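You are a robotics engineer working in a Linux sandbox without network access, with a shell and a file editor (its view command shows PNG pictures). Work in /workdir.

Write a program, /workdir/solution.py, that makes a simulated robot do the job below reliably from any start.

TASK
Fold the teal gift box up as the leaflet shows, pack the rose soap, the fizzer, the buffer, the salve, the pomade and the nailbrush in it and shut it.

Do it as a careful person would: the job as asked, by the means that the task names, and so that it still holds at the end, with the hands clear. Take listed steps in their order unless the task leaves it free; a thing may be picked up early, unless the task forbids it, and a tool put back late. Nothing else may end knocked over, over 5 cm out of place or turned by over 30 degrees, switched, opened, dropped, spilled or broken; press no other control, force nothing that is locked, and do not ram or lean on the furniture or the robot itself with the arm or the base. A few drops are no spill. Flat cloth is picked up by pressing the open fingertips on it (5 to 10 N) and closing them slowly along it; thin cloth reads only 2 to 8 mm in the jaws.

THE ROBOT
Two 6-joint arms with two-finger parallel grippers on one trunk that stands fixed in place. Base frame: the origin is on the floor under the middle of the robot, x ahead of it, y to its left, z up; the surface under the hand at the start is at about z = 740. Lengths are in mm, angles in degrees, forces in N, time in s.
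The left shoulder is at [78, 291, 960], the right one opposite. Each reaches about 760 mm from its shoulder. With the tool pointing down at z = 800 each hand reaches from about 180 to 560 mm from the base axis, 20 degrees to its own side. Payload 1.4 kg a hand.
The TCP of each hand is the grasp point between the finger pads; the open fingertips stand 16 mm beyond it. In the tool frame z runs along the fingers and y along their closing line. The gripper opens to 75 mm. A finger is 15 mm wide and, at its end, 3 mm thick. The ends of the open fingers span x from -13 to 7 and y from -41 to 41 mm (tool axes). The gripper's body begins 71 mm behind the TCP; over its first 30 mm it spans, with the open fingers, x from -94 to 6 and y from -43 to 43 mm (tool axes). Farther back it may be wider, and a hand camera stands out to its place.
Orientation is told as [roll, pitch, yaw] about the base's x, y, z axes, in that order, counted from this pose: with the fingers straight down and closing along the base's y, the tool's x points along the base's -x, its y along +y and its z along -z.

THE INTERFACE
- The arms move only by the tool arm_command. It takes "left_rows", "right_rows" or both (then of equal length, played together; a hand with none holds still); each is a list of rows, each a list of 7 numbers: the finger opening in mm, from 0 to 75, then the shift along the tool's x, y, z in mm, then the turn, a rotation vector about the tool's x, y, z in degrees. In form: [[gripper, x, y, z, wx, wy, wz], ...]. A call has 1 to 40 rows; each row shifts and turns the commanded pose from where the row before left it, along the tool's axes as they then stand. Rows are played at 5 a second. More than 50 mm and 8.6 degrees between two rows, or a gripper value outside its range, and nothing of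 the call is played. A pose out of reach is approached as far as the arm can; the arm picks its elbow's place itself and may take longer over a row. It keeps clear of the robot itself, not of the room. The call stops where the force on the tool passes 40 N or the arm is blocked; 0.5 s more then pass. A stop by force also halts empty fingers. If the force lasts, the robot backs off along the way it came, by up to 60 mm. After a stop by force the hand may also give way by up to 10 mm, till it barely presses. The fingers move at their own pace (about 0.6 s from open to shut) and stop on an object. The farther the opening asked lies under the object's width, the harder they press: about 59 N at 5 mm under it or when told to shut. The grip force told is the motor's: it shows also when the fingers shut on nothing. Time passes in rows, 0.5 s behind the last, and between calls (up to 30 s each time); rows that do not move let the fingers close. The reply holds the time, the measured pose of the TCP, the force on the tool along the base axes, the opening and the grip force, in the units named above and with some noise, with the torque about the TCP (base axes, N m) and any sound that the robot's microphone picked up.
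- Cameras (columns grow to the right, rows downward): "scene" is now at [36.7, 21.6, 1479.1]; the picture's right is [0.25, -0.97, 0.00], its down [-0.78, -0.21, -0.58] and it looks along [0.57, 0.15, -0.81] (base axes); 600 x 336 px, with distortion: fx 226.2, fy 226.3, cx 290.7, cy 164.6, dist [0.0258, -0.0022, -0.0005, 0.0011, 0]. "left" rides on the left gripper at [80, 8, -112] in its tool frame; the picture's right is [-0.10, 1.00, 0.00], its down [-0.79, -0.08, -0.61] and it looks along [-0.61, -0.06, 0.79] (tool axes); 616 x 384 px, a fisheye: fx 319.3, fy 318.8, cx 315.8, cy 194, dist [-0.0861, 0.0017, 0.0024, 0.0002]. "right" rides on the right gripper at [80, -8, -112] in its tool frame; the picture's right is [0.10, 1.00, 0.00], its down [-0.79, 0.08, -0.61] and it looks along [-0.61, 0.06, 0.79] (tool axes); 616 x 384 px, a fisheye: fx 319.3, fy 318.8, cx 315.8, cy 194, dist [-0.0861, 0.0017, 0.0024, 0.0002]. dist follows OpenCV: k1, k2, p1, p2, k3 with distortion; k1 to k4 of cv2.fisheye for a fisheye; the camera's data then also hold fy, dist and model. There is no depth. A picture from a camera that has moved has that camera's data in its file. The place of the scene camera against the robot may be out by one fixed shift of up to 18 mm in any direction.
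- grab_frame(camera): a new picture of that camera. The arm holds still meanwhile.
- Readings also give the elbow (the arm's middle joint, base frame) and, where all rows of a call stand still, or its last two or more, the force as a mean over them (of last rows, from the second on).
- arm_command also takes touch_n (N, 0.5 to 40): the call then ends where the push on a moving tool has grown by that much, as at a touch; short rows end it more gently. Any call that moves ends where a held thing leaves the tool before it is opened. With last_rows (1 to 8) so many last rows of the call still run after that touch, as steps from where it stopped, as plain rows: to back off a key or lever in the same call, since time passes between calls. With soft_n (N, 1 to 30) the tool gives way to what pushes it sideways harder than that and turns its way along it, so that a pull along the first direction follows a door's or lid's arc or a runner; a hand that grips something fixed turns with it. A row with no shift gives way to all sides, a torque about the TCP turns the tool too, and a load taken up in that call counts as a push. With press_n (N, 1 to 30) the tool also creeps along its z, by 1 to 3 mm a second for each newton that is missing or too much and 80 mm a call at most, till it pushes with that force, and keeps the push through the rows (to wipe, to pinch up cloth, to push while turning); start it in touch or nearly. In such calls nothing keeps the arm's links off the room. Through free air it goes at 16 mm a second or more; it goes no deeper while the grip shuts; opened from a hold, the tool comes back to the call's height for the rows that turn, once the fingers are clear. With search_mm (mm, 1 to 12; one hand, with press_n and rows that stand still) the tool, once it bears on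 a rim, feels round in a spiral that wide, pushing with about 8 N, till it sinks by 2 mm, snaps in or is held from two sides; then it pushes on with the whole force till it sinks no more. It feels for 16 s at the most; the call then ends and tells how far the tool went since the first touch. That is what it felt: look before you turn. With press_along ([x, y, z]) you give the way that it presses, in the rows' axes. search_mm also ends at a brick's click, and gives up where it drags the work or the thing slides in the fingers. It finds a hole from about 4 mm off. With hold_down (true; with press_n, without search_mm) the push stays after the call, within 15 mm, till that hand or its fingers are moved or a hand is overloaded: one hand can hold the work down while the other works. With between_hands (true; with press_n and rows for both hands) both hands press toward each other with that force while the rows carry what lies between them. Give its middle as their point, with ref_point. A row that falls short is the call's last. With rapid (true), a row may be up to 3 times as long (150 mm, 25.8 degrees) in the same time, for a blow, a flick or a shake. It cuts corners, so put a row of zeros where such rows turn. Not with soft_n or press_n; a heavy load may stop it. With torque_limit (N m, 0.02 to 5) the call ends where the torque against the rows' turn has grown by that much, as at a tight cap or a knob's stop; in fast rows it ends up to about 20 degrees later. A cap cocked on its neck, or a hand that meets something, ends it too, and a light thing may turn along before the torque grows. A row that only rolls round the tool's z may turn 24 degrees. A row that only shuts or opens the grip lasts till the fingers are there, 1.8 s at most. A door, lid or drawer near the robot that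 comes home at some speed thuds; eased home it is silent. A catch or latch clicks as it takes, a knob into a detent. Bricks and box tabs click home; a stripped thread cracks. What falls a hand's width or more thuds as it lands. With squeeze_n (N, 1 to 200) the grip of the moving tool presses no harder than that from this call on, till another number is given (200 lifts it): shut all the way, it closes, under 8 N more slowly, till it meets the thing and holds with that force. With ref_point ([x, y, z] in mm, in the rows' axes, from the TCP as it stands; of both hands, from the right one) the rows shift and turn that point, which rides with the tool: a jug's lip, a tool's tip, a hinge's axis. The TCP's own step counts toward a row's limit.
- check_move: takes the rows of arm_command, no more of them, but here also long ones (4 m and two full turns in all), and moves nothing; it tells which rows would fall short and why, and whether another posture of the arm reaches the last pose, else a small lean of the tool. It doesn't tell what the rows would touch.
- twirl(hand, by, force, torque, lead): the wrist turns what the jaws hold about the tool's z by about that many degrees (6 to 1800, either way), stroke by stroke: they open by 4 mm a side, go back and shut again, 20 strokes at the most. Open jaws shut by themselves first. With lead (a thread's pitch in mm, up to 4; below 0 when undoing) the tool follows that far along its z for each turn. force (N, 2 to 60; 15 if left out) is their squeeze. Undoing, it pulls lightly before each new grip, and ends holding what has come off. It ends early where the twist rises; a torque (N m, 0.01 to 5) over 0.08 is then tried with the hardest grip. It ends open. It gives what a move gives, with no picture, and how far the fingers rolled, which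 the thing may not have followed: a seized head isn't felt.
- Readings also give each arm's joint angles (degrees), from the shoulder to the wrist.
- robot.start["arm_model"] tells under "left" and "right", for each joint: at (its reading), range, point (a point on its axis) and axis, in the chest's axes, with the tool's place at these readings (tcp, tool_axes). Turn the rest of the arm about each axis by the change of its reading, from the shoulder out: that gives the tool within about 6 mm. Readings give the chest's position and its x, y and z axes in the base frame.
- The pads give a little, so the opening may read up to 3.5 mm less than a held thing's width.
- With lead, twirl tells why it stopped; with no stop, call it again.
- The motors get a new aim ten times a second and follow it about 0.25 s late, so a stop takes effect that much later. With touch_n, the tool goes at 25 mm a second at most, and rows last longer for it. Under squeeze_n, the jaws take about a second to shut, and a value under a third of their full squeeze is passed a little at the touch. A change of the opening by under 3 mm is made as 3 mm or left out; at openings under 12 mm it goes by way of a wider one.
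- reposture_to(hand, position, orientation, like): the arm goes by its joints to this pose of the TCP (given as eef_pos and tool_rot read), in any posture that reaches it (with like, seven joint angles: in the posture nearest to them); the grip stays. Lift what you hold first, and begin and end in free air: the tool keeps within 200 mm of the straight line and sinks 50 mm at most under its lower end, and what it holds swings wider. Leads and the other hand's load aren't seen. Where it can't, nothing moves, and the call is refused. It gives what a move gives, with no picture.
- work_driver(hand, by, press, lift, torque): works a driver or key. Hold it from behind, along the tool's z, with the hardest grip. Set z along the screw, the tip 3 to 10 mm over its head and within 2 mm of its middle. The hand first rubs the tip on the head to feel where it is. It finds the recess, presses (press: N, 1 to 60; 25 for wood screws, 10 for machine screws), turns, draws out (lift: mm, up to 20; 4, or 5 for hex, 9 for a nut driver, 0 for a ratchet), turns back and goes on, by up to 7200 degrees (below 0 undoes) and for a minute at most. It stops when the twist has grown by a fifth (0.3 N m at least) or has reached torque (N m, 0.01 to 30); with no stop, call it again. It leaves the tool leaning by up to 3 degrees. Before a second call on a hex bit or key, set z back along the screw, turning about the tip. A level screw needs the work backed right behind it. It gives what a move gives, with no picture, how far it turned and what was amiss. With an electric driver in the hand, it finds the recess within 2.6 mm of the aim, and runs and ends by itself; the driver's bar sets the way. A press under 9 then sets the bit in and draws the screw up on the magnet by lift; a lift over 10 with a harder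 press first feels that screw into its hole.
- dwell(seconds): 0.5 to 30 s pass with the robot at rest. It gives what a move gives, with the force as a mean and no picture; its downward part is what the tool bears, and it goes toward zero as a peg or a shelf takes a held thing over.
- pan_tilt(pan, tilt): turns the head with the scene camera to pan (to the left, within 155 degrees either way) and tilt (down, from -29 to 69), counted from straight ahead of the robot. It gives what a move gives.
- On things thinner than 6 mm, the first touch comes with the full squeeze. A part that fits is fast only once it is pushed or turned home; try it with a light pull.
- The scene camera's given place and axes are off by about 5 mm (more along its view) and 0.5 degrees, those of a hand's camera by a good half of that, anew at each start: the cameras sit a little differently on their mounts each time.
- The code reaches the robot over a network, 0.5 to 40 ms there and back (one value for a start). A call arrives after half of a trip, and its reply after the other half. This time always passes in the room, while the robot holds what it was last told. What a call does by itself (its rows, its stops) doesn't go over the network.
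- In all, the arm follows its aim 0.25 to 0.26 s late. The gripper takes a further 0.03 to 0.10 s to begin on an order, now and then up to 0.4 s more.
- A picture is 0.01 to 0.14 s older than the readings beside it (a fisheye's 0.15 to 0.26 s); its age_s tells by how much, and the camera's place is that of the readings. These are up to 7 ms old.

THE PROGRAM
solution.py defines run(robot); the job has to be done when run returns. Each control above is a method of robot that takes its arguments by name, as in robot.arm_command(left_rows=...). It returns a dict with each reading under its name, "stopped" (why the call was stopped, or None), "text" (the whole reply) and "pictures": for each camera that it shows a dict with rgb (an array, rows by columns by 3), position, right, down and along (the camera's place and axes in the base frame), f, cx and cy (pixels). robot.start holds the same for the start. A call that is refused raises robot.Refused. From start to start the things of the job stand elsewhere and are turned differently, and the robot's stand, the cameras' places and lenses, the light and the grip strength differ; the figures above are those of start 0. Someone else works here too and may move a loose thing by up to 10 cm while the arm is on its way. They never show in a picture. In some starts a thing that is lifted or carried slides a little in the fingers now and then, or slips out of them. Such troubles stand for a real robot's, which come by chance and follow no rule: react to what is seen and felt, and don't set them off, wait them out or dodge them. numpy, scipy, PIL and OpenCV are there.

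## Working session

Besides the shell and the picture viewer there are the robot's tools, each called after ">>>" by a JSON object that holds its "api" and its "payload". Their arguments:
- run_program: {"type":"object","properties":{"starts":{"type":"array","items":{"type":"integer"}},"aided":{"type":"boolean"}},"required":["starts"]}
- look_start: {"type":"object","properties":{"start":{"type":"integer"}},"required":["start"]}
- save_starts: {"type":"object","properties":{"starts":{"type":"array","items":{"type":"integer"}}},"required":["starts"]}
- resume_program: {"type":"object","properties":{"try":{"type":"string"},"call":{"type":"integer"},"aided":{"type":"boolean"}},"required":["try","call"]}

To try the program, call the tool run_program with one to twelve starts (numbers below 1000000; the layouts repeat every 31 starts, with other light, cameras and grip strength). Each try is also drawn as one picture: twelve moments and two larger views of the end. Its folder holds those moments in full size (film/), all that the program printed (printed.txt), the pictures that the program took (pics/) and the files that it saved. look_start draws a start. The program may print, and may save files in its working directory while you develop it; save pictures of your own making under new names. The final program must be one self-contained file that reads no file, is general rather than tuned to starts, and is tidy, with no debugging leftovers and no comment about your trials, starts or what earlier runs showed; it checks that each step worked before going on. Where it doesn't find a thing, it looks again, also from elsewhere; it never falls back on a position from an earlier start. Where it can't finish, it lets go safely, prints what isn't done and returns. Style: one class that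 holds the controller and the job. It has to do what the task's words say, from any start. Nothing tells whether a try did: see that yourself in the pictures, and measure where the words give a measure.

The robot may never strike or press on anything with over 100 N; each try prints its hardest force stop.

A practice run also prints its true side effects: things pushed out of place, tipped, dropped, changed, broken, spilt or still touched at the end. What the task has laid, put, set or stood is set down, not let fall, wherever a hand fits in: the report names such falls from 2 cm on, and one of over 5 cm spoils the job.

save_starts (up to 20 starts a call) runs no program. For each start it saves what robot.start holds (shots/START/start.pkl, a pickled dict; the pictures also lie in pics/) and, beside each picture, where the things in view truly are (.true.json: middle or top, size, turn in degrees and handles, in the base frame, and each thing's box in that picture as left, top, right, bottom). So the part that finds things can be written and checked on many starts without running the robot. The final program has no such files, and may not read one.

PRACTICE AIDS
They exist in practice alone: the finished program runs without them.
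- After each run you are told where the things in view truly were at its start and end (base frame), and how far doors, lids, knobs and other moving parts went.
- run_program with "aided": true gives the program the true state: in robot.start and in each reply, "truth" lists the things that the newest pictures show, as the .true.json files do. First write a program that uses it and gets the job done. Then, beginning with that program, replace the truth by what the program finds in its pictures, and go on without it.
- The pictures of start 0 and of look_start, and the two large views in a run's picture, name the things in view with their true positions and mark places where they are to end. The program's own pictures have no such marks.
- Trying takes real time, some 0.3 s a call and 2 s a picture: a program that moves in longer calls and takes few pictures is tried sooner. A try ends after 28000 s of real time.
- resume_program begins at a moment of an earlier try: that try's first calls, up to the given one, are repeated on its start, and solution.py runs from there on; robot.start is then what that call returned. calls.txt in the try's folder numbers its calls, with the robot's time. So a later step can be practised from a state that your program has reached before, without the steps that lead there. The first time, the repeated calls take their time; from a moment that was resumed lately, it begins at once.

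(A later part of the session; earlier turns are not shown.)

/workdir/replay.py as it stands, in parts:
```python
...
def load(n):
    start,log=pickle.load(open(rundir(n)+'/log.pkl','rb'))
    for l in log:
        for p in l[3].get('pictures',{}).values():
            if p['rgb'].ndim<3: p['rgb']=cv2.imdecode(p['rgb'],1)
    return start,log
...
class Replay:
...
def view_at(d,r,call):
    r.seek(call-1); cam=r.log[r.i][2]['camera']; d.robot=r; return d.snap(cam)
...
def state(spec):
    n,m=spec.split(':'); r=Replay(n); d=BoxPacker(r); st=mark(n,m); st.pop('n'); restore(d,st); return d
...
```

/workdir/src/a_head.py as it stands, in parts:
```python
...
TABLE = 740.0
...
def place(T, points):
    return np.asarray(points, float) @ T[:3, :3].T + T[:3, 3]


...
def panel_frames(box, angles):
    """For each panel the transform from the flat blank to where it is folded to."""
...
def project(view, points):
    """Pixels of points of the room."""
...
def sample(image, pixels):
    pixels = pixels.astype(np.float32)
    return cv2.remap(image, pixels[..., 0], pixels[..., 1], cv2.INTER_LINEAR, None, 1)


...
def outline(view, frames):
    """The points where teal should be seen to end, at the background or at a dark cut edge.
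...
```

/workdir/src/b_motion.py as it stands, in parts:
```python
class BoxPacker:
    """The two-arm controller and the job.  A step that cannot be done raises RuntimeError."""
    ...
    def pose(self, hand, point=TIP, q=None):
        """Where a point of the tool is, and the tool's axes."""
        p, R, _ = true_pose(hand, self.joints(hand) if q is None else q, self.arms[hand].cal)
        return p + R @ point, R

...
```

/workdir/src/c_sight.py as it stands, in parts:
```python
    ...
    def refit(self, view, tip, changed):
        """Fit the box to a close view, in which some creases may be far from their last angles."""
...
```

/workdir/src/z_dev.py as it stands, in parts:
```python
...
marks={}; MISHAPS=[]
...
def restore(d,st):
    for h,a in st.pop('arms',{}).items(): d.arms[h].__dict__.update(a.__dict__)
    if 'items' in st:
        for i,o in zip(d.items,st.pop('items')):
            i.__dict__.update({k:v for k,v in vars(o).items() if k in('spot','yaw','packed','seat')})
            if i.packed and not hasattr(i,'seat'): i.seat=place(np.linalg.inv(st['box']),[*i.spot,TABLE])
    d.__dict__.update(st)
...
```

View /workdir/v/a.png

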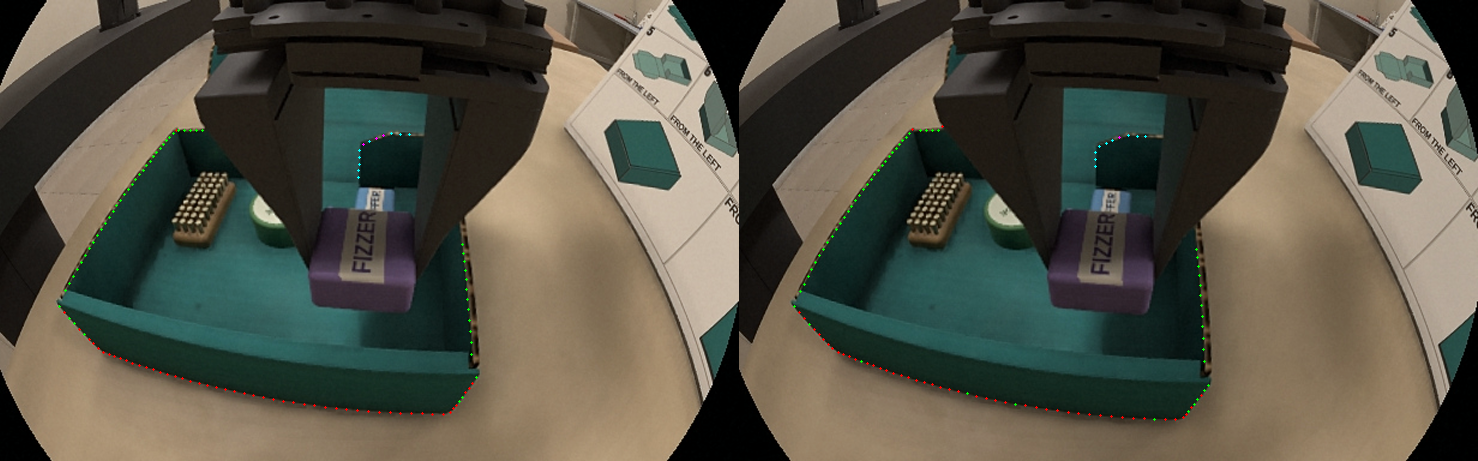

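```bash
cd /workdir && cat src/c_sight.py | sed -n 1,150p; sed -n 300,489p src/a_head.py
```

```text
    # ------------------------------------------------------------------- sight

    def snap(self, camera):
        """Take a picture, take out its colour cast and give it the camera's calibrated place."""
        self.wait()
        picture = self.heed(self.robot.grab_frame(camera=camera))["pictures"][camera]
        u, _, v = np.linalg.svd(np.column_stack([picture[k] for k in ("right", "down", "along")]))
        view = SimpleNamespace(
            camera=camera,
            rgb=np.array(picture["rgb"], np.float32),
            focal=np.array([picture["f"], picture.get("fy", picture["f"])]),
            centre=np.array([picture["cx"], picture["cy"]]),
            distortion=np.array(picture.get("dist", [0.0] * 5), float),
            fisheye=picture.get("model") == "fisheye",
            mount=frame(u @ v, picture["position"]),
            arms=np.vstack([self.spheres(hand) for hand in SIDE]),
        )
        if camera in SIDE:
            view.joints = self.joints(camera)
            p, R = forward_kinematics(camera, view.joints)[:2]
            view.mount = np.linalg.inv(frame(R, p)) @ view.mount
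        T = self.camera_frame(view)
        view.axes, view.eye = T[:3, :3], T[:3, 3]
        if camera not in self.casts:
            self.casts[camera] = self.colour_cast(view)
        view.rgb /= self.casts[camera]
        r, g, b = cv2.split(blurred(view.rgb, 0.7))
        view.teal = np.clip((np.minimum(g, b) - r - 0.3 * abs(g - b)) / (g + b + 10) / 0.22, 0, 1)
        return view

    def colour_cast(self, view):
        """How much a camera tints the grey gripper or deck, beyond what reflections explain."""
        if view.camera in SIDE:
            points = [self.pose(view.camera, [6, y, -84])[0] for y in range(-12, 13, 3)]
        else:
            points = [(100, y, DECK_Z) for y in range(-150, 151, 30)]
        grey = np.median(sample(blurred(view.rgb, 4), project(view, [points]))[0], 0) + 1
        tint = np.log(grey / grey[1]) - (view.camera == "scene") * DECK_TINT
        return np.exp(0.75 * (tint - np.clip(tint, -0.05, 0.05)))

    def camera_frame(self, view, cal=None):
        if view.camera == "scene":
            return self.head @ view.mount
        cal = self.arms[view.camera].cal if cal is None else cal
        p, R, _ = true_pose(view.camera, view.joints, cal)
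        return frame(R, p) @ view.mount @ frame(turn(cal[15:18]), cal[18:21])

    @staticmethod
    def laid_flat(box):
        """The nearest pose in which the box's floor lies on the table."""
        x = unit(box[:3, 0] * [1, 1, 0])
        y = np.cross(EZ, x) * np.sign(np.linalg.det(box))
        return frame(np.column_stack([x, y, EZ]), [*box[:2, 3], TABLE])

    def box_guesses(self, view, yaws, shapes):
        """Poses and shapes in which the box covers the largest teal patch, the best first."""
        labels = cv2.connectedComponents(np.uint8(view.teal > 0.5))[1]
        pixels = np.argwhere(np.ones(labels.shape)[::4, ::4]) * 4
        rays = sight_lines(view, pixels[:, ::-1])
        spots = at_height(view, rays, TABLE)
        near = (abs(spots[:, :2] - [420, 0]) < [330, 520]).all(1) & unhidden(view, rays)
        rays, spots, labels = rays[near], spots[near], labels[tuple(pixels[near].T)]
        if not labels.any():
            return []
        patch = labels == np.bincount(labels)[1:].argmax() + 1
        guesses = []
        for yaw, angles in product(yaws, shapes):
            box = frame(turn(yaw * EZ) @ self.box[:3, :3], spots[patch].mean(0))
            for _ in range(3):
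                covered = np.isfinite(cast(view.eye, rays, panel_frames(box, angles))).any(0)
                if covered.any():
                    box[:3, 3] += spots[patch].mean(0) - spots[covered].mean(0)
            guesses.append(((covered != patch).sum(), box, angles))
        return [guess[1:] for guess in sorted(guesses, key=lambda guess: guess[0])]

    @staticmethod
    def scan_creases(view, fit, pivot, spread, names):
        """Improve a fit by trying every angle for some of the creases.

        Folding a side wall right over bends its ears backward, so these are tried with it.
        """
        steep = [name for name in names if fit.angles[name] > 70]
        most = {name: 0 for name in EARS if PANELS[name].parent in steep}
        most.update(dict.fromkeys(names, 120))
        for name in sorted(most, key=CREASES.index):
            shut = {"back wall": 92, "lid": min(181 - fit.angles["back wall"], 97)}
            support = {}
            for angle in np.arange(shut.get(name, most[name]), -33 if name in EARS else -2, -4.0):
                frames = panel_frames(fit.box, {**fit.angles, name: angle})
                points, away, _, clear = outline(view, frames)
                found = find_edges(view, points, away, clear, 4)[1] if clear.any() else clear
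                support[angle] = (found - 0.4) @ clear
            for angle in sorted(support, key=support.get)[-2:]:
                angles = {**fit.angles, name: angle}
                other = fit_box(view, fit.box, angles, pivot, spread, (6, 4, 3))
                if other.support > fit.support + 0.04 * abs(other.angles[name] - fit.angles[name]):
                    fit = other
        return fit

    def find_box(self, yaws=range(-40, 41, 10), changed=()):
        """With both arms out of the way, find the box in the scene camera's picture."""
        self.park(*SIDE)
        shapes = [self.angles]
        if "back wall" in changed:
            changed = [name for name in changed if name != "flap"]  # it is edge on from here
            for back, lid in product((0, 32, 52, 70, 88), (0, 25, 50, 70, 90)):
                shapes.append({**self.angles, "back wall": back, "lid": lid})
        doubt = 1.0 if np.allclose(self.head, np.eye(4)) else 0.01
        loose = 0.1 + 10.0 * np.isin(CREASES, changed)
        spread = np.r_[20, 20, doubt * np.array([12, 0.5, 0.5]), 8, loose]
        for pan, tilt in ((0, 62), (15, 52), (-15, 52)):
            self.heed(self.robot.pan_tilt(pan=pan, tilt=tilt))
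            view = self.snap("scene")
            guesses = (self.box, self.angles), *self.box_guesses(view, yaws, shapes)[:5]
            fits = [
                fit_box(view, box, angles, box[:3, 3], spread, (10, 6, 4, 2, 2))
                for box, angles in guesses
            ]
            fit = max(fits, key=lambda fit: fit.support)
            fit = self.scan_creases(view, fit, fit.box[:3, 3], spread, changed)
            if fit.quality > 0.7:
                self.box, self.angles = self.laid_flat(fit.box), {**fit.angles, **self.locked}
                self.head = self.box @ np.linalg.inv(fit.box) @ self.head
                return
        raise RuntimeError("the box cannot be found")

    def refit(self, view, tip, changed):
        """Fit the box to a close view, in which some creases may be far from their last angles."""
        loose = [0.3 + 0.03 * abs(self.angles[n]) * (n not in self.locked) for n in CREASES]
        loose += 15.0 * np.isin(CREASES, list(changed))
        loose += 6.0 * np.array([n in EARS and PANELS[n].parent in changed for n in CREASES])
        spread = np.r_[8, 8, 2.5, 0.4, 0.4, 3, loose]
        fit = fit_box(view, self.box, self.angles, tip, spread, (30, 16, 8, 4, 3))
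        return self.scan_creases(view, fit, tip, spread, changed)

    def look(self, hand, *changed, least=0.6):
        """Measure the box from a hand's camera; changed are creases that were just worked."""
        self.worked.update(changed)
        self.feel_command(hand)
        view, tip = self.snap(hand), self.pose(hand)[0]
        fit = self.refit(view, tip, changed)
        if fit.quality < 0.8 and self.worked != set(changed):
            wider = self.refit(view, tip, self.worked)
            fit = wider if wider.quality > 0.85 else fit
        if fit.quality < least:
            raise RuntimeError("the box is not where it was")
        self.arms[hand].box, self.box = fit.box, self.laid_flat(fit.box)
        self.angles = {**fit.angles, **self.locked}

    def viewpoints(self, hand, count):
        normals=normals,
        owners=np.array(owners),
        creased=(beyond < 0).all(1).any(0),
        planes=planes,
        carried=carried,
    )


EDGES = make_edges()


def card_points(frames):
    """Points along the outlines of all panels."""
    T = np.array(list(frames.values()))[EDGES.owners]
    return np.einsum("nij,nj->ni", T[:, :3, :3], EDGES.points) + T[:, :3, 3]


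def card_distance(frames, points):
    """How far points are at least from the nearest panel."""
    planes = EDGES.planes @ np.linalg.inv(list(frames.values()))
    return (planes[..., :3] @ points.T + planes[..., 3:]).max(1).min(0)


def cast(eye, rays, frames):
    """Distance along each ray to each panel, infinite for a miss."""
    planes = EDGES.planes @ np.linalg.inv(list(frames.values()))
    slope = planes[..., :3] @ rays.T
    t = -(planes @ [*eye, 1.0])[..., None] / (slope + 1e-12)
    enter = np.where(slope < 0, t, 0.0).max(1)
    leave = np.where(slope >= 0, t, np.inf).min(1)
    return np.where(enter < leave, enter, np.inf)


def project(view, points):
    """Pixels of points of the room."""
    X = (np.asarray(points, float) - view.eye) @ view.axes
    k = view.distortion
    if view.fisheye:
        r = np.hypot(X[..., 0], X[..., 1]) + 1e-9
        t = np.minimum(np.arctan2(r, X[..., 2]), 1.5)
        flat = X[..., :2] * (t * np.polyval([*k[3::-1], 1], t * t) / r)[..., None]
    else:
        x, y = (X[..., i] / np.maximum(X[..., 2], 1) for i in (0, 1))
        r2 = np.minimum(x * x + y * y, 4)
        gain = np.polyval([k[4], k[1], k[0], 1], r2) + 2 * (k[2] * y + k[3] * x)
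        flat = np.stack([x * gain + k[3] * r2, y * gain + k[2] * r2], -1)
    return flat * view.focal + view.centre


def sight_lines(view, pixels):
    """Unit rays through pixels, in the room's axes."""
    pixels = np.asarray(pixels, float).reshape(-1, 1, 2)
    K = np.diag([*view.focal, 1.0])
    K[:2, 2] = view.centre
    if view.fisheye:
        flat = cv2.fisheye.undistortPoints(pixels, K, view.distortion[:4])
    else:
        flat = cv2.undistortPoints(pixels, K, view.distortion)
    return unit(np.column_stack([flat[:, 0], np.ones(len(flat))])) @ view.axes.T


def at_height(view, rays, z):
    return view.eye + rays * ((z - view.eye[2]) / np.minimum(rays[:, 2], -1e-3))[:, None]


def sample(image, pixels):
    pixels = pixels.astype(np.float32)
    return cv2.remap(image, pixels[..., 0], pixels[..., 1], cv2.INTER_LINEAR, None, 1)


def unhidden(view, rays):
    """Which rays lie in the picture and pass clear of the robot's arms and deck."""
    pixels = project(view, view.eye + 100 * rays)
    inside = ((pixels > 5) & (pixels < np.array(view.rgb.shape[1::-1]) - 6)).all(1)
    offsets = view.arms[:, :3] - view.eye
    distances = np.linalg.norm(offsets, axis=1)
    outside = distances > view.arms[:, 3] + 15
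    widths = (view.arms[outside, 3] + 2) / distances[outside] + 0.01
    hidden = (rays @ unit(offsets[outside]).T > np.sqrt(1 - widths**2)).any(1)
    if not view.fisheye:
        hidden |= at_height(view, rays, DECK_Z)[:, 0] < DECK_X
    return inside & ~hidden & (rays @ view.axes[:, 2] > 0.5)


def outline(view, frames):
    """The points where teal should be seen to end, at the background or at a dark cut edge.

    Gives the points, the directions away from the teal, the panels they move with and
    whether the end is a clear one rather than a thin line between two teal faces.
    """
    T, middle = np.array(list(frames.values()))[EDGES.owners], card_points(frames)
    shown = unhidden(view, unit(middle - view.eye))
    shown[0] |= not shown.any()  # OpenCV takes no empty arrays
    T, middle, owners = T[shown], middle[shown], EDGES.owners[shown]
    side = np.einsum("nij,nj->ni", T[:, :3, :3], EDGES.normals[shown])
    rays, distances = unit(middle - view.eye), np.linalg.norm(middle - view.eye, axis=1)
    facing = (rays * T[:, :3, 2]).sum(1)
    face = -T[:, :3, 2] * np.sign(facing)[:, None] * CARD / 2
    away = unit(np.cross(np.cross(side, face), rays) + 1e-9)
    away *= np.sign((away * (side - face * ((rays * side).sum(1) < 0)[:, None])).sum(1))[:, None]
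    cut = np.maximum(-2 * (away * face).sum(1), 0) / distances
    inside, brink, *behind = (
        cast(view.eye, unit(middle + face - view.eye) + away * gap[:, None], frames).min(0)
        for gap in (0 * cut - 0.022, 0 * cut - 0.008, cut + 0.003, cut + 0.014)
    )
    seen, wide = np.min(behind, 0) > distances + 10, cut * view.focal[0] > 3.5
    lit = sample(view.rgb, project(view, middle + face - 2 * away)[None])[0].max(1) > DARK
    shaded = (face[:, 2] < 0.1) & (not view.fisheye)
    creased, alone = EDGES.creased[shown], np.isinf(behind).all(0)
    bare = np.isfinite(inside) & (np.minimum(inside, brink) > 0.85 * distances)
    first = seen & lit & ~shaded & bare & (alone | ~creased)
    second = seen & (wide | shaded) & np.isfinite(behind).all(0) & ~creased
    face[creased & (cut > 0)] *= -1
    return (
        np.vstack([(middle + face)[first], (middle - face)[second]]),
        np.vstack([away[first], -away[second]]),
        np.r_[owners[first], owners[second]],
        np.r_[(wide | alone)[first], wide[second]],
    )


def find_edges(view, points, away, free, reach):
    """Look across each expected edge for the real one.  Gives its pixel and if it was found."""
    pixels = project(view, points)
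    across = unit(project(view, points + away) - pixels)
    steps = np.arange(-reach - 3, reach + 3.1, 0.5)
    lines = pixels[:, None] + across[:, None] * steps[:, None]
    tint, teal = sample(view.rgb, lines) @ [-1.0, 0.5, 0.5], sample(view.teal, lines) > 0.5
    drop = tint[:, 4:-8] - tint[:, 8:-4]
    drop = np.where(free[:, None], drop, abs(drop))
    peak = (drop >= np.roll(drop, 1, 1)) & (drop >= np.roll(drop, -1, 1))
    contrast = np.minimum(drop / (abs(tint[:, :-12]) + 10), 0.6)
    ends = teal[:, :-12] & ~(teal[:, 12:] & free[:, None])
    score = contrast * (ends & peak & (contrast > 0.2))
    best = (score / (1 + (steps[6:-6] / reach) ** 2)).argmax(1)
    rows = np.arange(len(best))
    near = tint[rows[:, None], best[:, None] + np.arange(13)]
    slope = np.diff(near, axis=1) * (near[:, 8] - near[:, 4])[:, None]
    slope = np.maximum(slope - 0.4 * slope.max(1)[:, None], 0) + 1e-9
    offset = steps[best] + slope @ (np.arange(12) * 0.5 + 0.25) / slope.sum(1)
    return pixels + across * offset[:, None], score[rows, best] > 0


def fit_box(view, box, angles, pivot, spread, reaches):
    """Fit the box's pose and crease angles to its edges in one picture.

    spread is how far the guess may be out: three shifts, three turns about pivot, then the
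    creases.  reaches are the search distances in pixels, from coarse to fine.
    """
    change = np.zeros(len(spread))
    fit = SimpleNamespace()
    for reach in (*reaches, None):
        R = turn(change[3:6])
        fit.box = frame(R, pivot + change[:3] - R @ pivot) @ box
        fit.angles = {n: angles[n] + d for n, d in zip(CREASES, change[6:])}
        if reach is None:
            return fit
        frames = panel_frames(fit.box, fit.angles)
        points, away, owners, free = outline(view, frames)
        fit.quality = fit.support = 0.0
        if free.sum() < 25:
            return fit
        pixels, found = find_edges(view, points, away, free, reach)
        found &= free | (reach <= 4)
        if found.sum() < 20:
            return fit
        expected = free.sum()
        points, away, owners, free = points[found], away[found], owners[found], free[found]
        error = (sight_lines(view, pixels[found]) - unit(points - view.eye)) * away
        error = error.sum(1) * view.focal[0]
        gain = away * (view.focal[0] / np.linalg.norm(points - view.eye, axis=1))[:, None]
        J = [*gain.T, *np.radians(np.cross(points - pivot, gain)).T]
        for name, carried in zip(CREASES, EDGES.carried[owners].T):
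            T = frames[name]
            arm = points - place(T, PANELS[name].crease)
            axis = np.cross(T[:3, :3] @ PANELS[name].outward, T[:3, 2])
            J.append(np.radians(np.cross(arm, gain) @ axis) * carried)
        J = np.array(J).T
        step = np.zeros(len(spread))
        for scale in reach * np.array([1.0, 0.5, 0.25, 0.25]):
            weight = np.where(free, 1.0, 0.3) / (1 + ((error - J @ step) / scale) ** 2) ** 2
            fit.information = J.T @ (J * weight[:, None]) * (3 / reach)
            total = fit.information + np.diag(spread**-2.0)
            pull = J.T @ (weight * error) * (3 / reach) - change / spread**2
            step = np.linalg.solve(total, pull)
        change += step
        fit.quality = (free & (abs(error - J @ step) < 1.5)).sum() / expected
        fit.support = (fit.quality - 0.4) * expected
```

```bash
cd /workdir && cat vl.py; cat > t34.py <<'E'
from replay import *
r=Replay('101_start333'); d=state('101_start333:1186')
print(d.casts)
v=view_at(d,r,1188)
P,A,O,F=outline(v,panel_frames(d.refit(v,d.pose('right')[0],()).box,d.angles))
low=P[:,2]<TABLE+6
for back in (1,2,4,10,25):
    px=project(v,P[low]-back*A[low]); print(back,np.median(sample(v.rgb,px[None])[0],0),np.percentile(sample(v.teal,px[None])[0],[10,50,90])*10)
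E
python3 t34.py; python3 - <<'E'
import pickle,numpy as np,solution as S
np.set_printoptions(precision=1,suppress=True,linewidth=200)
start,log=pickle.load(open('/workdir/runs/101_start333/log.pkl','rb'))
for n,k,a,o in log:
    if k=='arm_command' and 'left_rows' in a and 'right_rows' in a and (200<n<232 or 380<n<406):
        print(n,len(a['left_rows']),*[np.array(o[h+x]) for h in ('left','right') for x in('_eef_pos','_force')])
E
```

```text
"""vl.py run call[,call..] [scale]: redo looks offline and draw them"""
from replay import *
run_=sys.argv[1]; ims=[]
M=pickle.load(open(rundir(run_)+'/marks.pkl','rb'))
for c in sys.argv[2].split(','):
    c,*ch=c.split(':'); c=int(c); ch=[x.replace('_',' ') for x in ch]
    r=Replay(run_); d=BoxPacker(r); st=pickle.loads(M.get(str(c-2)) or M[str(c-4)]); st.pop('n'); restore(d,st)
    d.feel_command=lambda h:0; v=view_at(d,r,c); r.seek(c-1)
    try: d.look(v.camera,*ch)
    except RuntimeError as e: print(e)
    print(c,'q%.2f'%d.fit.quality,{k:round(a) for k,a in d.fit.angles.items() if abs(a)>2})
    ims.append(draw(v,d.fit.box,d.fit.angles,sc=float(sys.argv[3]) if len(sys.argv)>3 else 1.2))
tile(ims,min(2,len(ims)))
{'scene': array([1., 1., 1.]), 'left': array([1., 1., 1.]), 'right': array([1.1, 1. , 1. ])}
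1 [22.4 31.6 22.5] [0.  0.1 0.5]
2 [20.1 36.6 28.6] [1.8 3.1 4.2]
4 [21.6 41.  31.9] [3.2 4.2 4.9]
10 [21.6 44.8 35.7] [5.  5.8 6.2]
25 [ 45.9 100.   95.1] [ 9.8 10.  10. ]
208 9 [374.  158.8 758.3] [-2.   0.5  9.5] [312.6 -44.5 759.3] [-1.  -1.  10.4]
209 10 [371.7 144.2 758.7] [-2.2  3.4  6.9] [383.1 -68.4 758.9] [-11.   -3.2  11.2]
210 3 [373.6 147.  762.7] [-1.5 -0.3 -0.5] [379.6 -67.9 760.6] [ 7.9  3.8 -2.4]
213 38 [ 260.2  502.6 1010. ] [ 1.3  0.2 -1.5] [ 260.2 -500.5 1007. ] [ 5.9 -3.   2.7]
225 9 [377.1 149.1 758.3] [ 0.3 -0.3  9.3] [334.9 -57.5 758.8] [-0.3 -0.9 11.6]
226 7 [375.3 148.5 759.1] [ 4.3 -1.4  5.4] [377.7 -64.3 759.1] [-9.2 -2.8 10.2]
227 3 [377.6 150.3 765.3] [-2.7  0.9  1.6] [375.1 -63.1 760.8] [ 6.1  3.7 -1. ]
230 38 [ 259.8  501.2 1012.2] [ 1.4  0.  -0.8] [ 260.8 -501.2 1007. ] [ 2.6 -1.4  2.5]
385 9 [379.1 147.  758.4] [-0.5  1.2 10.4] [358.8 -63.2 759.1] [-0.4 -0.5  9.8]
386 4 [376.8 146.9 759.2] [ 7.3 -1.6  6.2] [372.6 -65.2 759.3] [-8.7 -1.8  9. ]
387 2 [380.8 145.5 764. ] [-3.   2.6  1. ] [367.8 -67.1 760.3] [-1.1 -1.3  0.6]
390 38 [ 263.4  499.  1012.6] [ 1.4  0.  -0.2] [ 259.4 -505.  1006.2] [ 2.8 -1.1  1. ]
402 9 [379.3 147.2 758. ] [-4.1  2.4 11.4] [360.  -62.3 758.9] [-1.1 -2.5 10.5]
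403 4 [376.9 147.4 759.1] [ 5.  -1.3  8. ] [374.6 -64.2 759.4] [-8.9 -2.9  8.3]
404 2 [380.4 148.6 760.3] [-4.5  2.4  1.7] [370.2 -66.5 761.4] [ 5.4  4.  -2.2]
```

```bash
cd /workdir && cat > t35.py <<'E'
from replay import *
import os
rows=[]
for D in sorted(glob.glob('runs/094_*')+glob.glob('runs/100_*')+glob.glob('runs/101_*')):
    if not os.path.exists(D+'/log.pkl'): continue
    start,log=pickle.load(open(D+'/log.pkl','rb')); M=pickle.load(open(D+'/marks.pkl','rb'))
    L={l[0]:l for l in log}; ks=sorted(int(k) for k in M if k.isdigit())
    lim=pickle.loads(M['lid_edges'])['n'] if 'lid_edges' in M else 9999
    both=lambda n:n in L and 'left_rows' in L[n][2] and 'right_rows' in L[n][2]
    for n in sorted(L):
        if n<lim and both(n) and both(n+1) and both(n+2) and L[n][3]['left_eef_pos'][2]<800:
            st=pickle.loads(M[str(max(k for k in ks if k<n))]); nx=[k for k in ks if k>n]
            if len(nx)<2: continue
            st2=pickle.loads(M[str(nx[1])])
            d=BoxPacker(SimpleNamespace(start=start)); st.pop('n'); restore(d,st)
            for h,spot in ((d.front_hand,[0,-25,3]),(d.lid_hand,[0,190,3])):
                d.reading=L[n][3]; p0,R=d.pose(h); d.reading=L[n+1][3]; p1,R1=d.pose(h)
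                w=(p1-p0)[:2]; m=(place(st2['box'],spot)-place(d.box,spot))[:2]
                if np.linalg.norm(w)>25: rows.append((D[5:],n,h[0],spot[1],np.linalg.norm(w),m@w/(w@w),np.degrees(np.arcsin(-R[2,0])),np.degrees(np.arcsin(R[2,1])),np.degrees(np.arctan2(w[1],w[0])),d.box[0,3]-d.table.edge))
pickle.dump(rows,open('slides.pkl','wb'))
A=np.array([r[3:] for r in rows]); print(len(A),np.percentile(A[:,2],[2,10,25,50,75,90])*100)
for r in rows:
    if r[5]<.6: print(r[0],r[1],r[2],'y%d way%.0f eff%.2f lean%.0f roll%.0f dir%.0f behind%.0f'%r[3:])
E
python3 t35.py
```

```text
347 [36.7 72.8 78.  82.1 86.7 90.3]
094_start186 599 r y-25 way26 eff0.59 lean-0 roll-0 dir129 behind151
094_start192 256 r y-25 way169 eff0.58 lean16 roll0 dir-168 behind182
094_start192 273 r y-25 way60 eff0.57 lean0 roll0 dir-160 behind92
094_start214 576 r y190 way26 eff0.50 lean0 roll0 dir-172 behind110
100_start285 284 r y-25 way165 eff0.52 lean15 roll0 dir-166 behind179
100_start285 301 r y-25 way66 eff0.52 lean4 roll0 dir-167 behind103
100_start285 318 r y-25 way32 eff0.36 lean-0 roll0 dir164 behind78
101_start312 268 l y190 way32 eff0.37 lean-1 roll-1 dir30 behind99
101_start332 206 r y-25 way28 eff0.29 lean-0 roll-0 dir-162 behind118
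101_start333 208 r y-25 way74 eff0.34 lean-0 roll0 dir-19 behind108
101_start333 225 r y-25 way43 eff0.14 lean0 roll0 dir-9 behind127
101_start333 242 r y-25 way37 eff0.15 lean0 roll0 dir-10 behind132
101_start333 259 r y-25 way31 eff0.11 lean-0 roll0 dir-10 behind136
101_start333 276 r y-25 way29 eff0.16 lean-0 roll0 dir-9 behind139
```

```bash
cd /workdir && cat mock.py; ls runs | grep -E "^(08[7-9]|09|10)" | sed 's/.*start//' | awk '{print $1%31}' | sort -n | uniq -c | awk '{printf "%s:%s ",$2,$1}'; echo; cat src/g_job.py
```

```text
"""kinematic dry run of solution.py; vision is stubbed"""
import sys,io,contextlib,pickle,numpy as np
g={}; exec(compile(open(__import__('os').environ.get('SOL','solution.py')).read(),'solution.py','exec'),g); globals().update({k:v for k,v in g.items() if not k.startswith('__')})
import lib
ST=int(sys.argv[1]) if len(sys.argv)>1 else 31
JOINT_STIFFNESS[:]=1e9; JOINT_FRICTION[:]=1e-6
R0=np.diag([-1.,1,-1]); D=[]; msgs=[]
FUN='fold fold_ear raise_front_wall roll_in lock_tabs square_rim take_tray tuck_back_ears raise_back_wall bring_lid_over tuck_flap give slide_blank'.split(); WORST={}
exec(os.environ.get('X',''),g)
class Mock:
    mock=True
    class Refused(Exception): pass
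    def __init__(s):
        s.start=pickle.loads(STATE)['reading'] if STATE else lib.start(ST); s.L={**s.start,'text':'time','truth':[],'stopped':None}
        s.T={h:(np.array(s.L[h+'_eef_pos']),lib.rpy(*s.L[h+'_tool_rot'])) for h in SIDE}; s.n=0
    def arm_command(s,left_rows=None,right_rows=None,**k):
        rows={h:r for h,r in (('left',left_rows),('right',right_rows)) if r}; w={}; d=D[0]; s.n+=1
        for i in range(len(left_rows or right_rows)):
            for h,r in rows.items():
                r=r[i]; assert np.linalg.norm(r[1:4])<50 and np.linalg.norm(r[4:])<8.6,r
                p,R=s.T[h]; p=p+R@r[1:4]; R=R@turn(r[4:]); s.T[h]=p,R; q=inverse_kinematics(h,p,R)
                s.L.update({h+'_eef_pos':list(p),h+'_tool_rot':list(lib.to_rpy(R)),h+'_joint angles':list(np.insert(q,2,0)),h+'_opening':r[0]})
                if joint_margin(q)<3: w[h+' q']=q.round()
                f=sys._getframe(); key=None
                while f and not key:
                    if f.f_code.co_name in FUN: key=f.f_code.co_name+(':'+f.f_locals.get('name',f.f_locals.get('station','')) if f.f_code.co_name in('fold','fold_ear') else '')
                    f=f.f_back
                if key and joint_margin(q)<WORST.get(key,(99,))[0]: WORST[key]=joint_margin(q),int(np.argmin(np.minimum(q-JOINT_LOW,JOINT_HIGH-q)))+1
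            B={h:arm_spheres(h,inverse_kinematics(h,*s.T[h]),d.arms[h].cal,s.L[h+'_opening']) for h in SIDE}
            a,b=B['left'],B['right']; m=(np.linalg.norm(a[:,None,:3]-b[:,:3],axis=2)-a[:,3:]-b[:,3]).min()
            if m<20: w['hands']=round(min(w.get('hands',99),m))
            for h in rows:
                C=B[h]; z=(C[56:,2]-C[56:,3]).min()-740
                if z<22: w[h+' table']=round(min(z,w.get(h+' table',99)))
                C=C[:-6]; z=(np.hypot(np.maximum(C[:,0]-160-d.arms[h].cal[6],0),np.maximum(C[:,2]-893,0))-C[:,3]).min()
                if z<15: w[h+' deck']=round(min(z,w.get(h+' deck',99)))
                fr=panel_frames(d.box,d.angles); T=np.array(list(fr.values()))[EDGES.owners]; Pp=np.einsum('nij,nj->ni',T[:,:3,:3],EDGES.points)+T[:,:3,3]
                Cc=B[h][16:]; dd=np.linalg.norm(Cc[:,None,:3]-Pp,axis=2)-Cc[:,3:]; z=dd.min()
                if z<2 and z<w.get(h+' box',(99,))[0]: i_,j_=np.unravel_index(dd.argmin(),dd.shape); w[h+' box']=(round(z),int(i_+16),list(PANELS)[EDGES.owners[j_]])
                z=(C[:,0]+C[:,3]).max()
                if z>620 and abs(C[0,1])<150: w[h+' xmax']=round(max(z,w.get(h+' xmax',0)))
            s.L['time']+=.2
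        if w:
            f=sys._getframe(); ln=[]
            while f:
                if f.f_code.co_filename=='solution.py' and f.f_code.co_name not in('f','play','run','move','reach'): ln.append(f'{f.f_code.co_name}:{f.f_lineno}'+(' '+f.f_locals['name'] if 'name' in f.f_locals else ''))
                f=f.f_back
            ln=[x for x in ln if not x.startswith(('touch','go_ab','hover','grip'))]; key=(tuple(w),ln[0].split(':')[0])
            if key!=getattr(s,'key',0) and not (key[1] in('pry','pinch','bend_over','take_tray','leave_tray','tuck_back_ears','raise_front_wall','bring_lid_over') and all(k.endswith(('box',' q')) for k in w)): msgs.append(f'c{s.n} {w} {ln[:2]}'.replace('array','').replace("'",''))
            s.key=key
        return dict(s.L)
    def dwell(s,**k):
        n=sys._getframe(3).f_code.co_name
        return {**s.L,**({D[0].front_hand+'_opening':9} if n=='roll_in' else {'text':'time click'})}
    pan_tilt=dwell
def init(s,r):
    BoxPacker.__init__(s,r); D.append(s)
def add_row(s,h):
    if not hasattr(s,'synced'):
        s.synced=1
        for k,a in s.arms.items(): m.T[k]=a.command=forward_kinematics(k,a.goal)[:2]
    BoxPacker.add_row(s,h)
def look(s,h,*c,**k):
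    s.arms[h].box=s.box; f=sys._getframe(1)
    if f.f_code.co_name=='fold' and 'reached' in f.f_locals: s.angles[c[0]]=.66*(f.f_locals['plan'].goal-14)
    if f.f_code.co_name=='tuck_back_ears': s.angles[c[0]]+=9
def find_box(s,yaws=(),changed=()):
    s.park(*SIDE)
    if len(yaws)>20: o,y=lib.boxpose(lib.truth(ST)); s.box=frame(turn(y*EZ),o)
def cal(s,h):
    s.arms[h].cal=pickle.load(open('cal_by_layout.pkl','rb')).get(ST%31,{h:CAL_MEAN})[h]
    for q in s.viewpoints(h,12): s.add_swing(h,q); s.play()
    s.park(h); return True
EDGE=[235,285,280,270,215,224,337,275,205,342,285,239,285,200,270,330,290,280,335,295,234,215,285,207,270,287,250,229,340,207,207]
def find_items(s,*a):
    s.park(*SIDE)
    if s.table is None:
        T={**lib.truth(ST%31+31 if ST%31<9 else ST),**lib.truth(ST)}; T.setdefault('pomade',{'centre':[750,245],'yaw':0}); e=EDGE[ST%31]; y=lib.boxpose(T)[0][1]
        room=MAP[::4,::4].reshape(-1,2)
        s.table=SimpleNamespace(edge=e,room=room[(room[:,0]>e+43)&(abs(room[:,1]-y)<590)],stand=np.array([[e+400,y+k] for k in range(-150,100,5) if all(abs(T[i.name]['centre'][1]-y-k)>90 or T[i.name]['centre'][0]<e+350 for i in s.items)]+[[900,0]],float))
        for i in s.items: i.spot,i.yaw=np.array(T[i.name]['centre'][:2],float),T[i.name]['yaw']
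    return []
def fetch(s,h,i,spot,yaw=None):
    p=BoxPacker.fetch(s,h,i,spot,yaw)
    if p: print('#',i.name[:3],h[0],i.spot.astype(int),'>',spot.astype(int),'p%.0f'%np.degrees(np.arcsin(-p.take.R[2,0])),'X' if p.span>i.width else '','r%.0f/%.0f'%(p.take.room,p.give.room),end='')
    return p
def rake(s,h,i): print('# RAKE',i.name[:3],end=''); BoxPacker.rake(s,h,i)
Dev.find_items=find_items; Dev.inspect=Dev.check_hold=lambda *a:None; Dev.fetch=fetch; Dev.rake=rake
Dev.in_box=lambda s,h:BoxPacker.in_box(s,h)*(sys._getframe(1).f_code.co_name!='roll_in')
Dev.snap=lambda s,c:None; Dev.__init__=init; Dev.look=look; Dev.find_box=find_box; Dev.calibrate_arm=cal; Dev.add_row=add_row
m=Mock(); out=io.StringIO()
with contextlib.redirect_stdout(out): run(m)
print('\n'.join([l for l in out.getvalue().split('\n') if 'FAIL' in l or '#' in l]+msgs[:int(os.environ.get('N',12))])); print(*['%s %.0f/q%d,'%(k,*v) for k,v in WORST.items() if v[0]<float(os.environ.get('W',0))],'calls',m.n,'time',round(m.L['time']),'warnings',len(msgs))
0:2 1:2 2:2 3:2 4:2 5:6 6:5 7:2 8:2 9:5 10:2 11:3 12:2 13:2 14:2 15:3 16:2 17:5 18:3 19:2 20:3 21:3 22:3 23:3 24:3 25:2 26:2 27:2 28:5 29:2 30:2 
    # --------------------------------------------------------------------- job

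    def release(self, hand):
        """Stop pressing, open wide about the lower fingertip and draw back along the fingers."""
        self.move(hand, push=0 * EZ)
        p, R = self.pose(hand)
        gap, lower = self.opening(hand), np.clip(-5 * R[2, 1], -1, 1) * EY / 2
        if gap > 1.5 and p[2] < TABLE + 65:
            p = p + R @ lower * gap
            wide = 32.0 if self.locked and hand == self.front_hand else 70.0
            for gap in np.linspace(gap, max(gap, wide), 6)[1:]:
                self.add_line(hand, p, R, TIP + lower * gap, gap)
            self.play()
        p = self.pose(hand, q=self.arms[hand].goal)[0]
        self.move(hand, p - max(TABLE + 65 - p[2], 30) * R[:, 2], R, TIP, step=8.0)

    def let_go(self):
        """Stop pressing and gripping, and take both hands out of the way."""
        for hand in SIDE:
            self.abandon(hand)
        if self.load:
            with suppress(RuntimeError):
                self.put_back()
        for hand in sorted(SIDE, key=lambda hand: -self.pose(hand)[0][2]):
            with suppress(RuntimeError):
                self.release(hand)
        with suppress(RuntimeError):
            self.park(*SIDE)

    def attempt(self, name, step):
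        """Do a step; after a mishap let go, find the box again and start the step anew."""
        self.worked, self.nudge = set(), 0.0
        for tried in range(9):
            try:
                if tried and self.table:
                    self.find_box(changed=list(self.worked))
                step()
                return True
            except Exception as mishap:  # whatever went wrong, the hands must come clear
                print(f"Could not {name}: {mishap}")
                self.let_go()
        return False

    def steps(self):
        """The job in the order of the leaflet."""
        return [
            ("calibrate the arms", self.calibrate),
            ("make room for the blank", self.clear_table),
            ("fold the far wall", partial(self.fold_side_wall, "far wall")),
            ("fold the near wall", partial(self.fold_side_wall, "near wall")),
            ("fold the ears", self.fold_ears),
            ("crease the inner wall", self.crease_inner_wall),
            ("lock the front wall", self.fold_front),
            ("fold the wings and the flap", self.fold_lid_edges),
            ("raise the back wall", self.raise_back_wall),
            ("pack the box", self.pack),
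            ("shut the lid", self.shut),
        ]

    def run(self):
        steps = self.steps()
        while steps and self.attempt(*steps[0]):
            steps.pop(0)
        if steps:
            print("Not done:", ", ".join(name for name, _ in steps))
        else:
            print("The box is folded, packed and shut.")


def run(robot):
    BoxPacker(robot).run()
```

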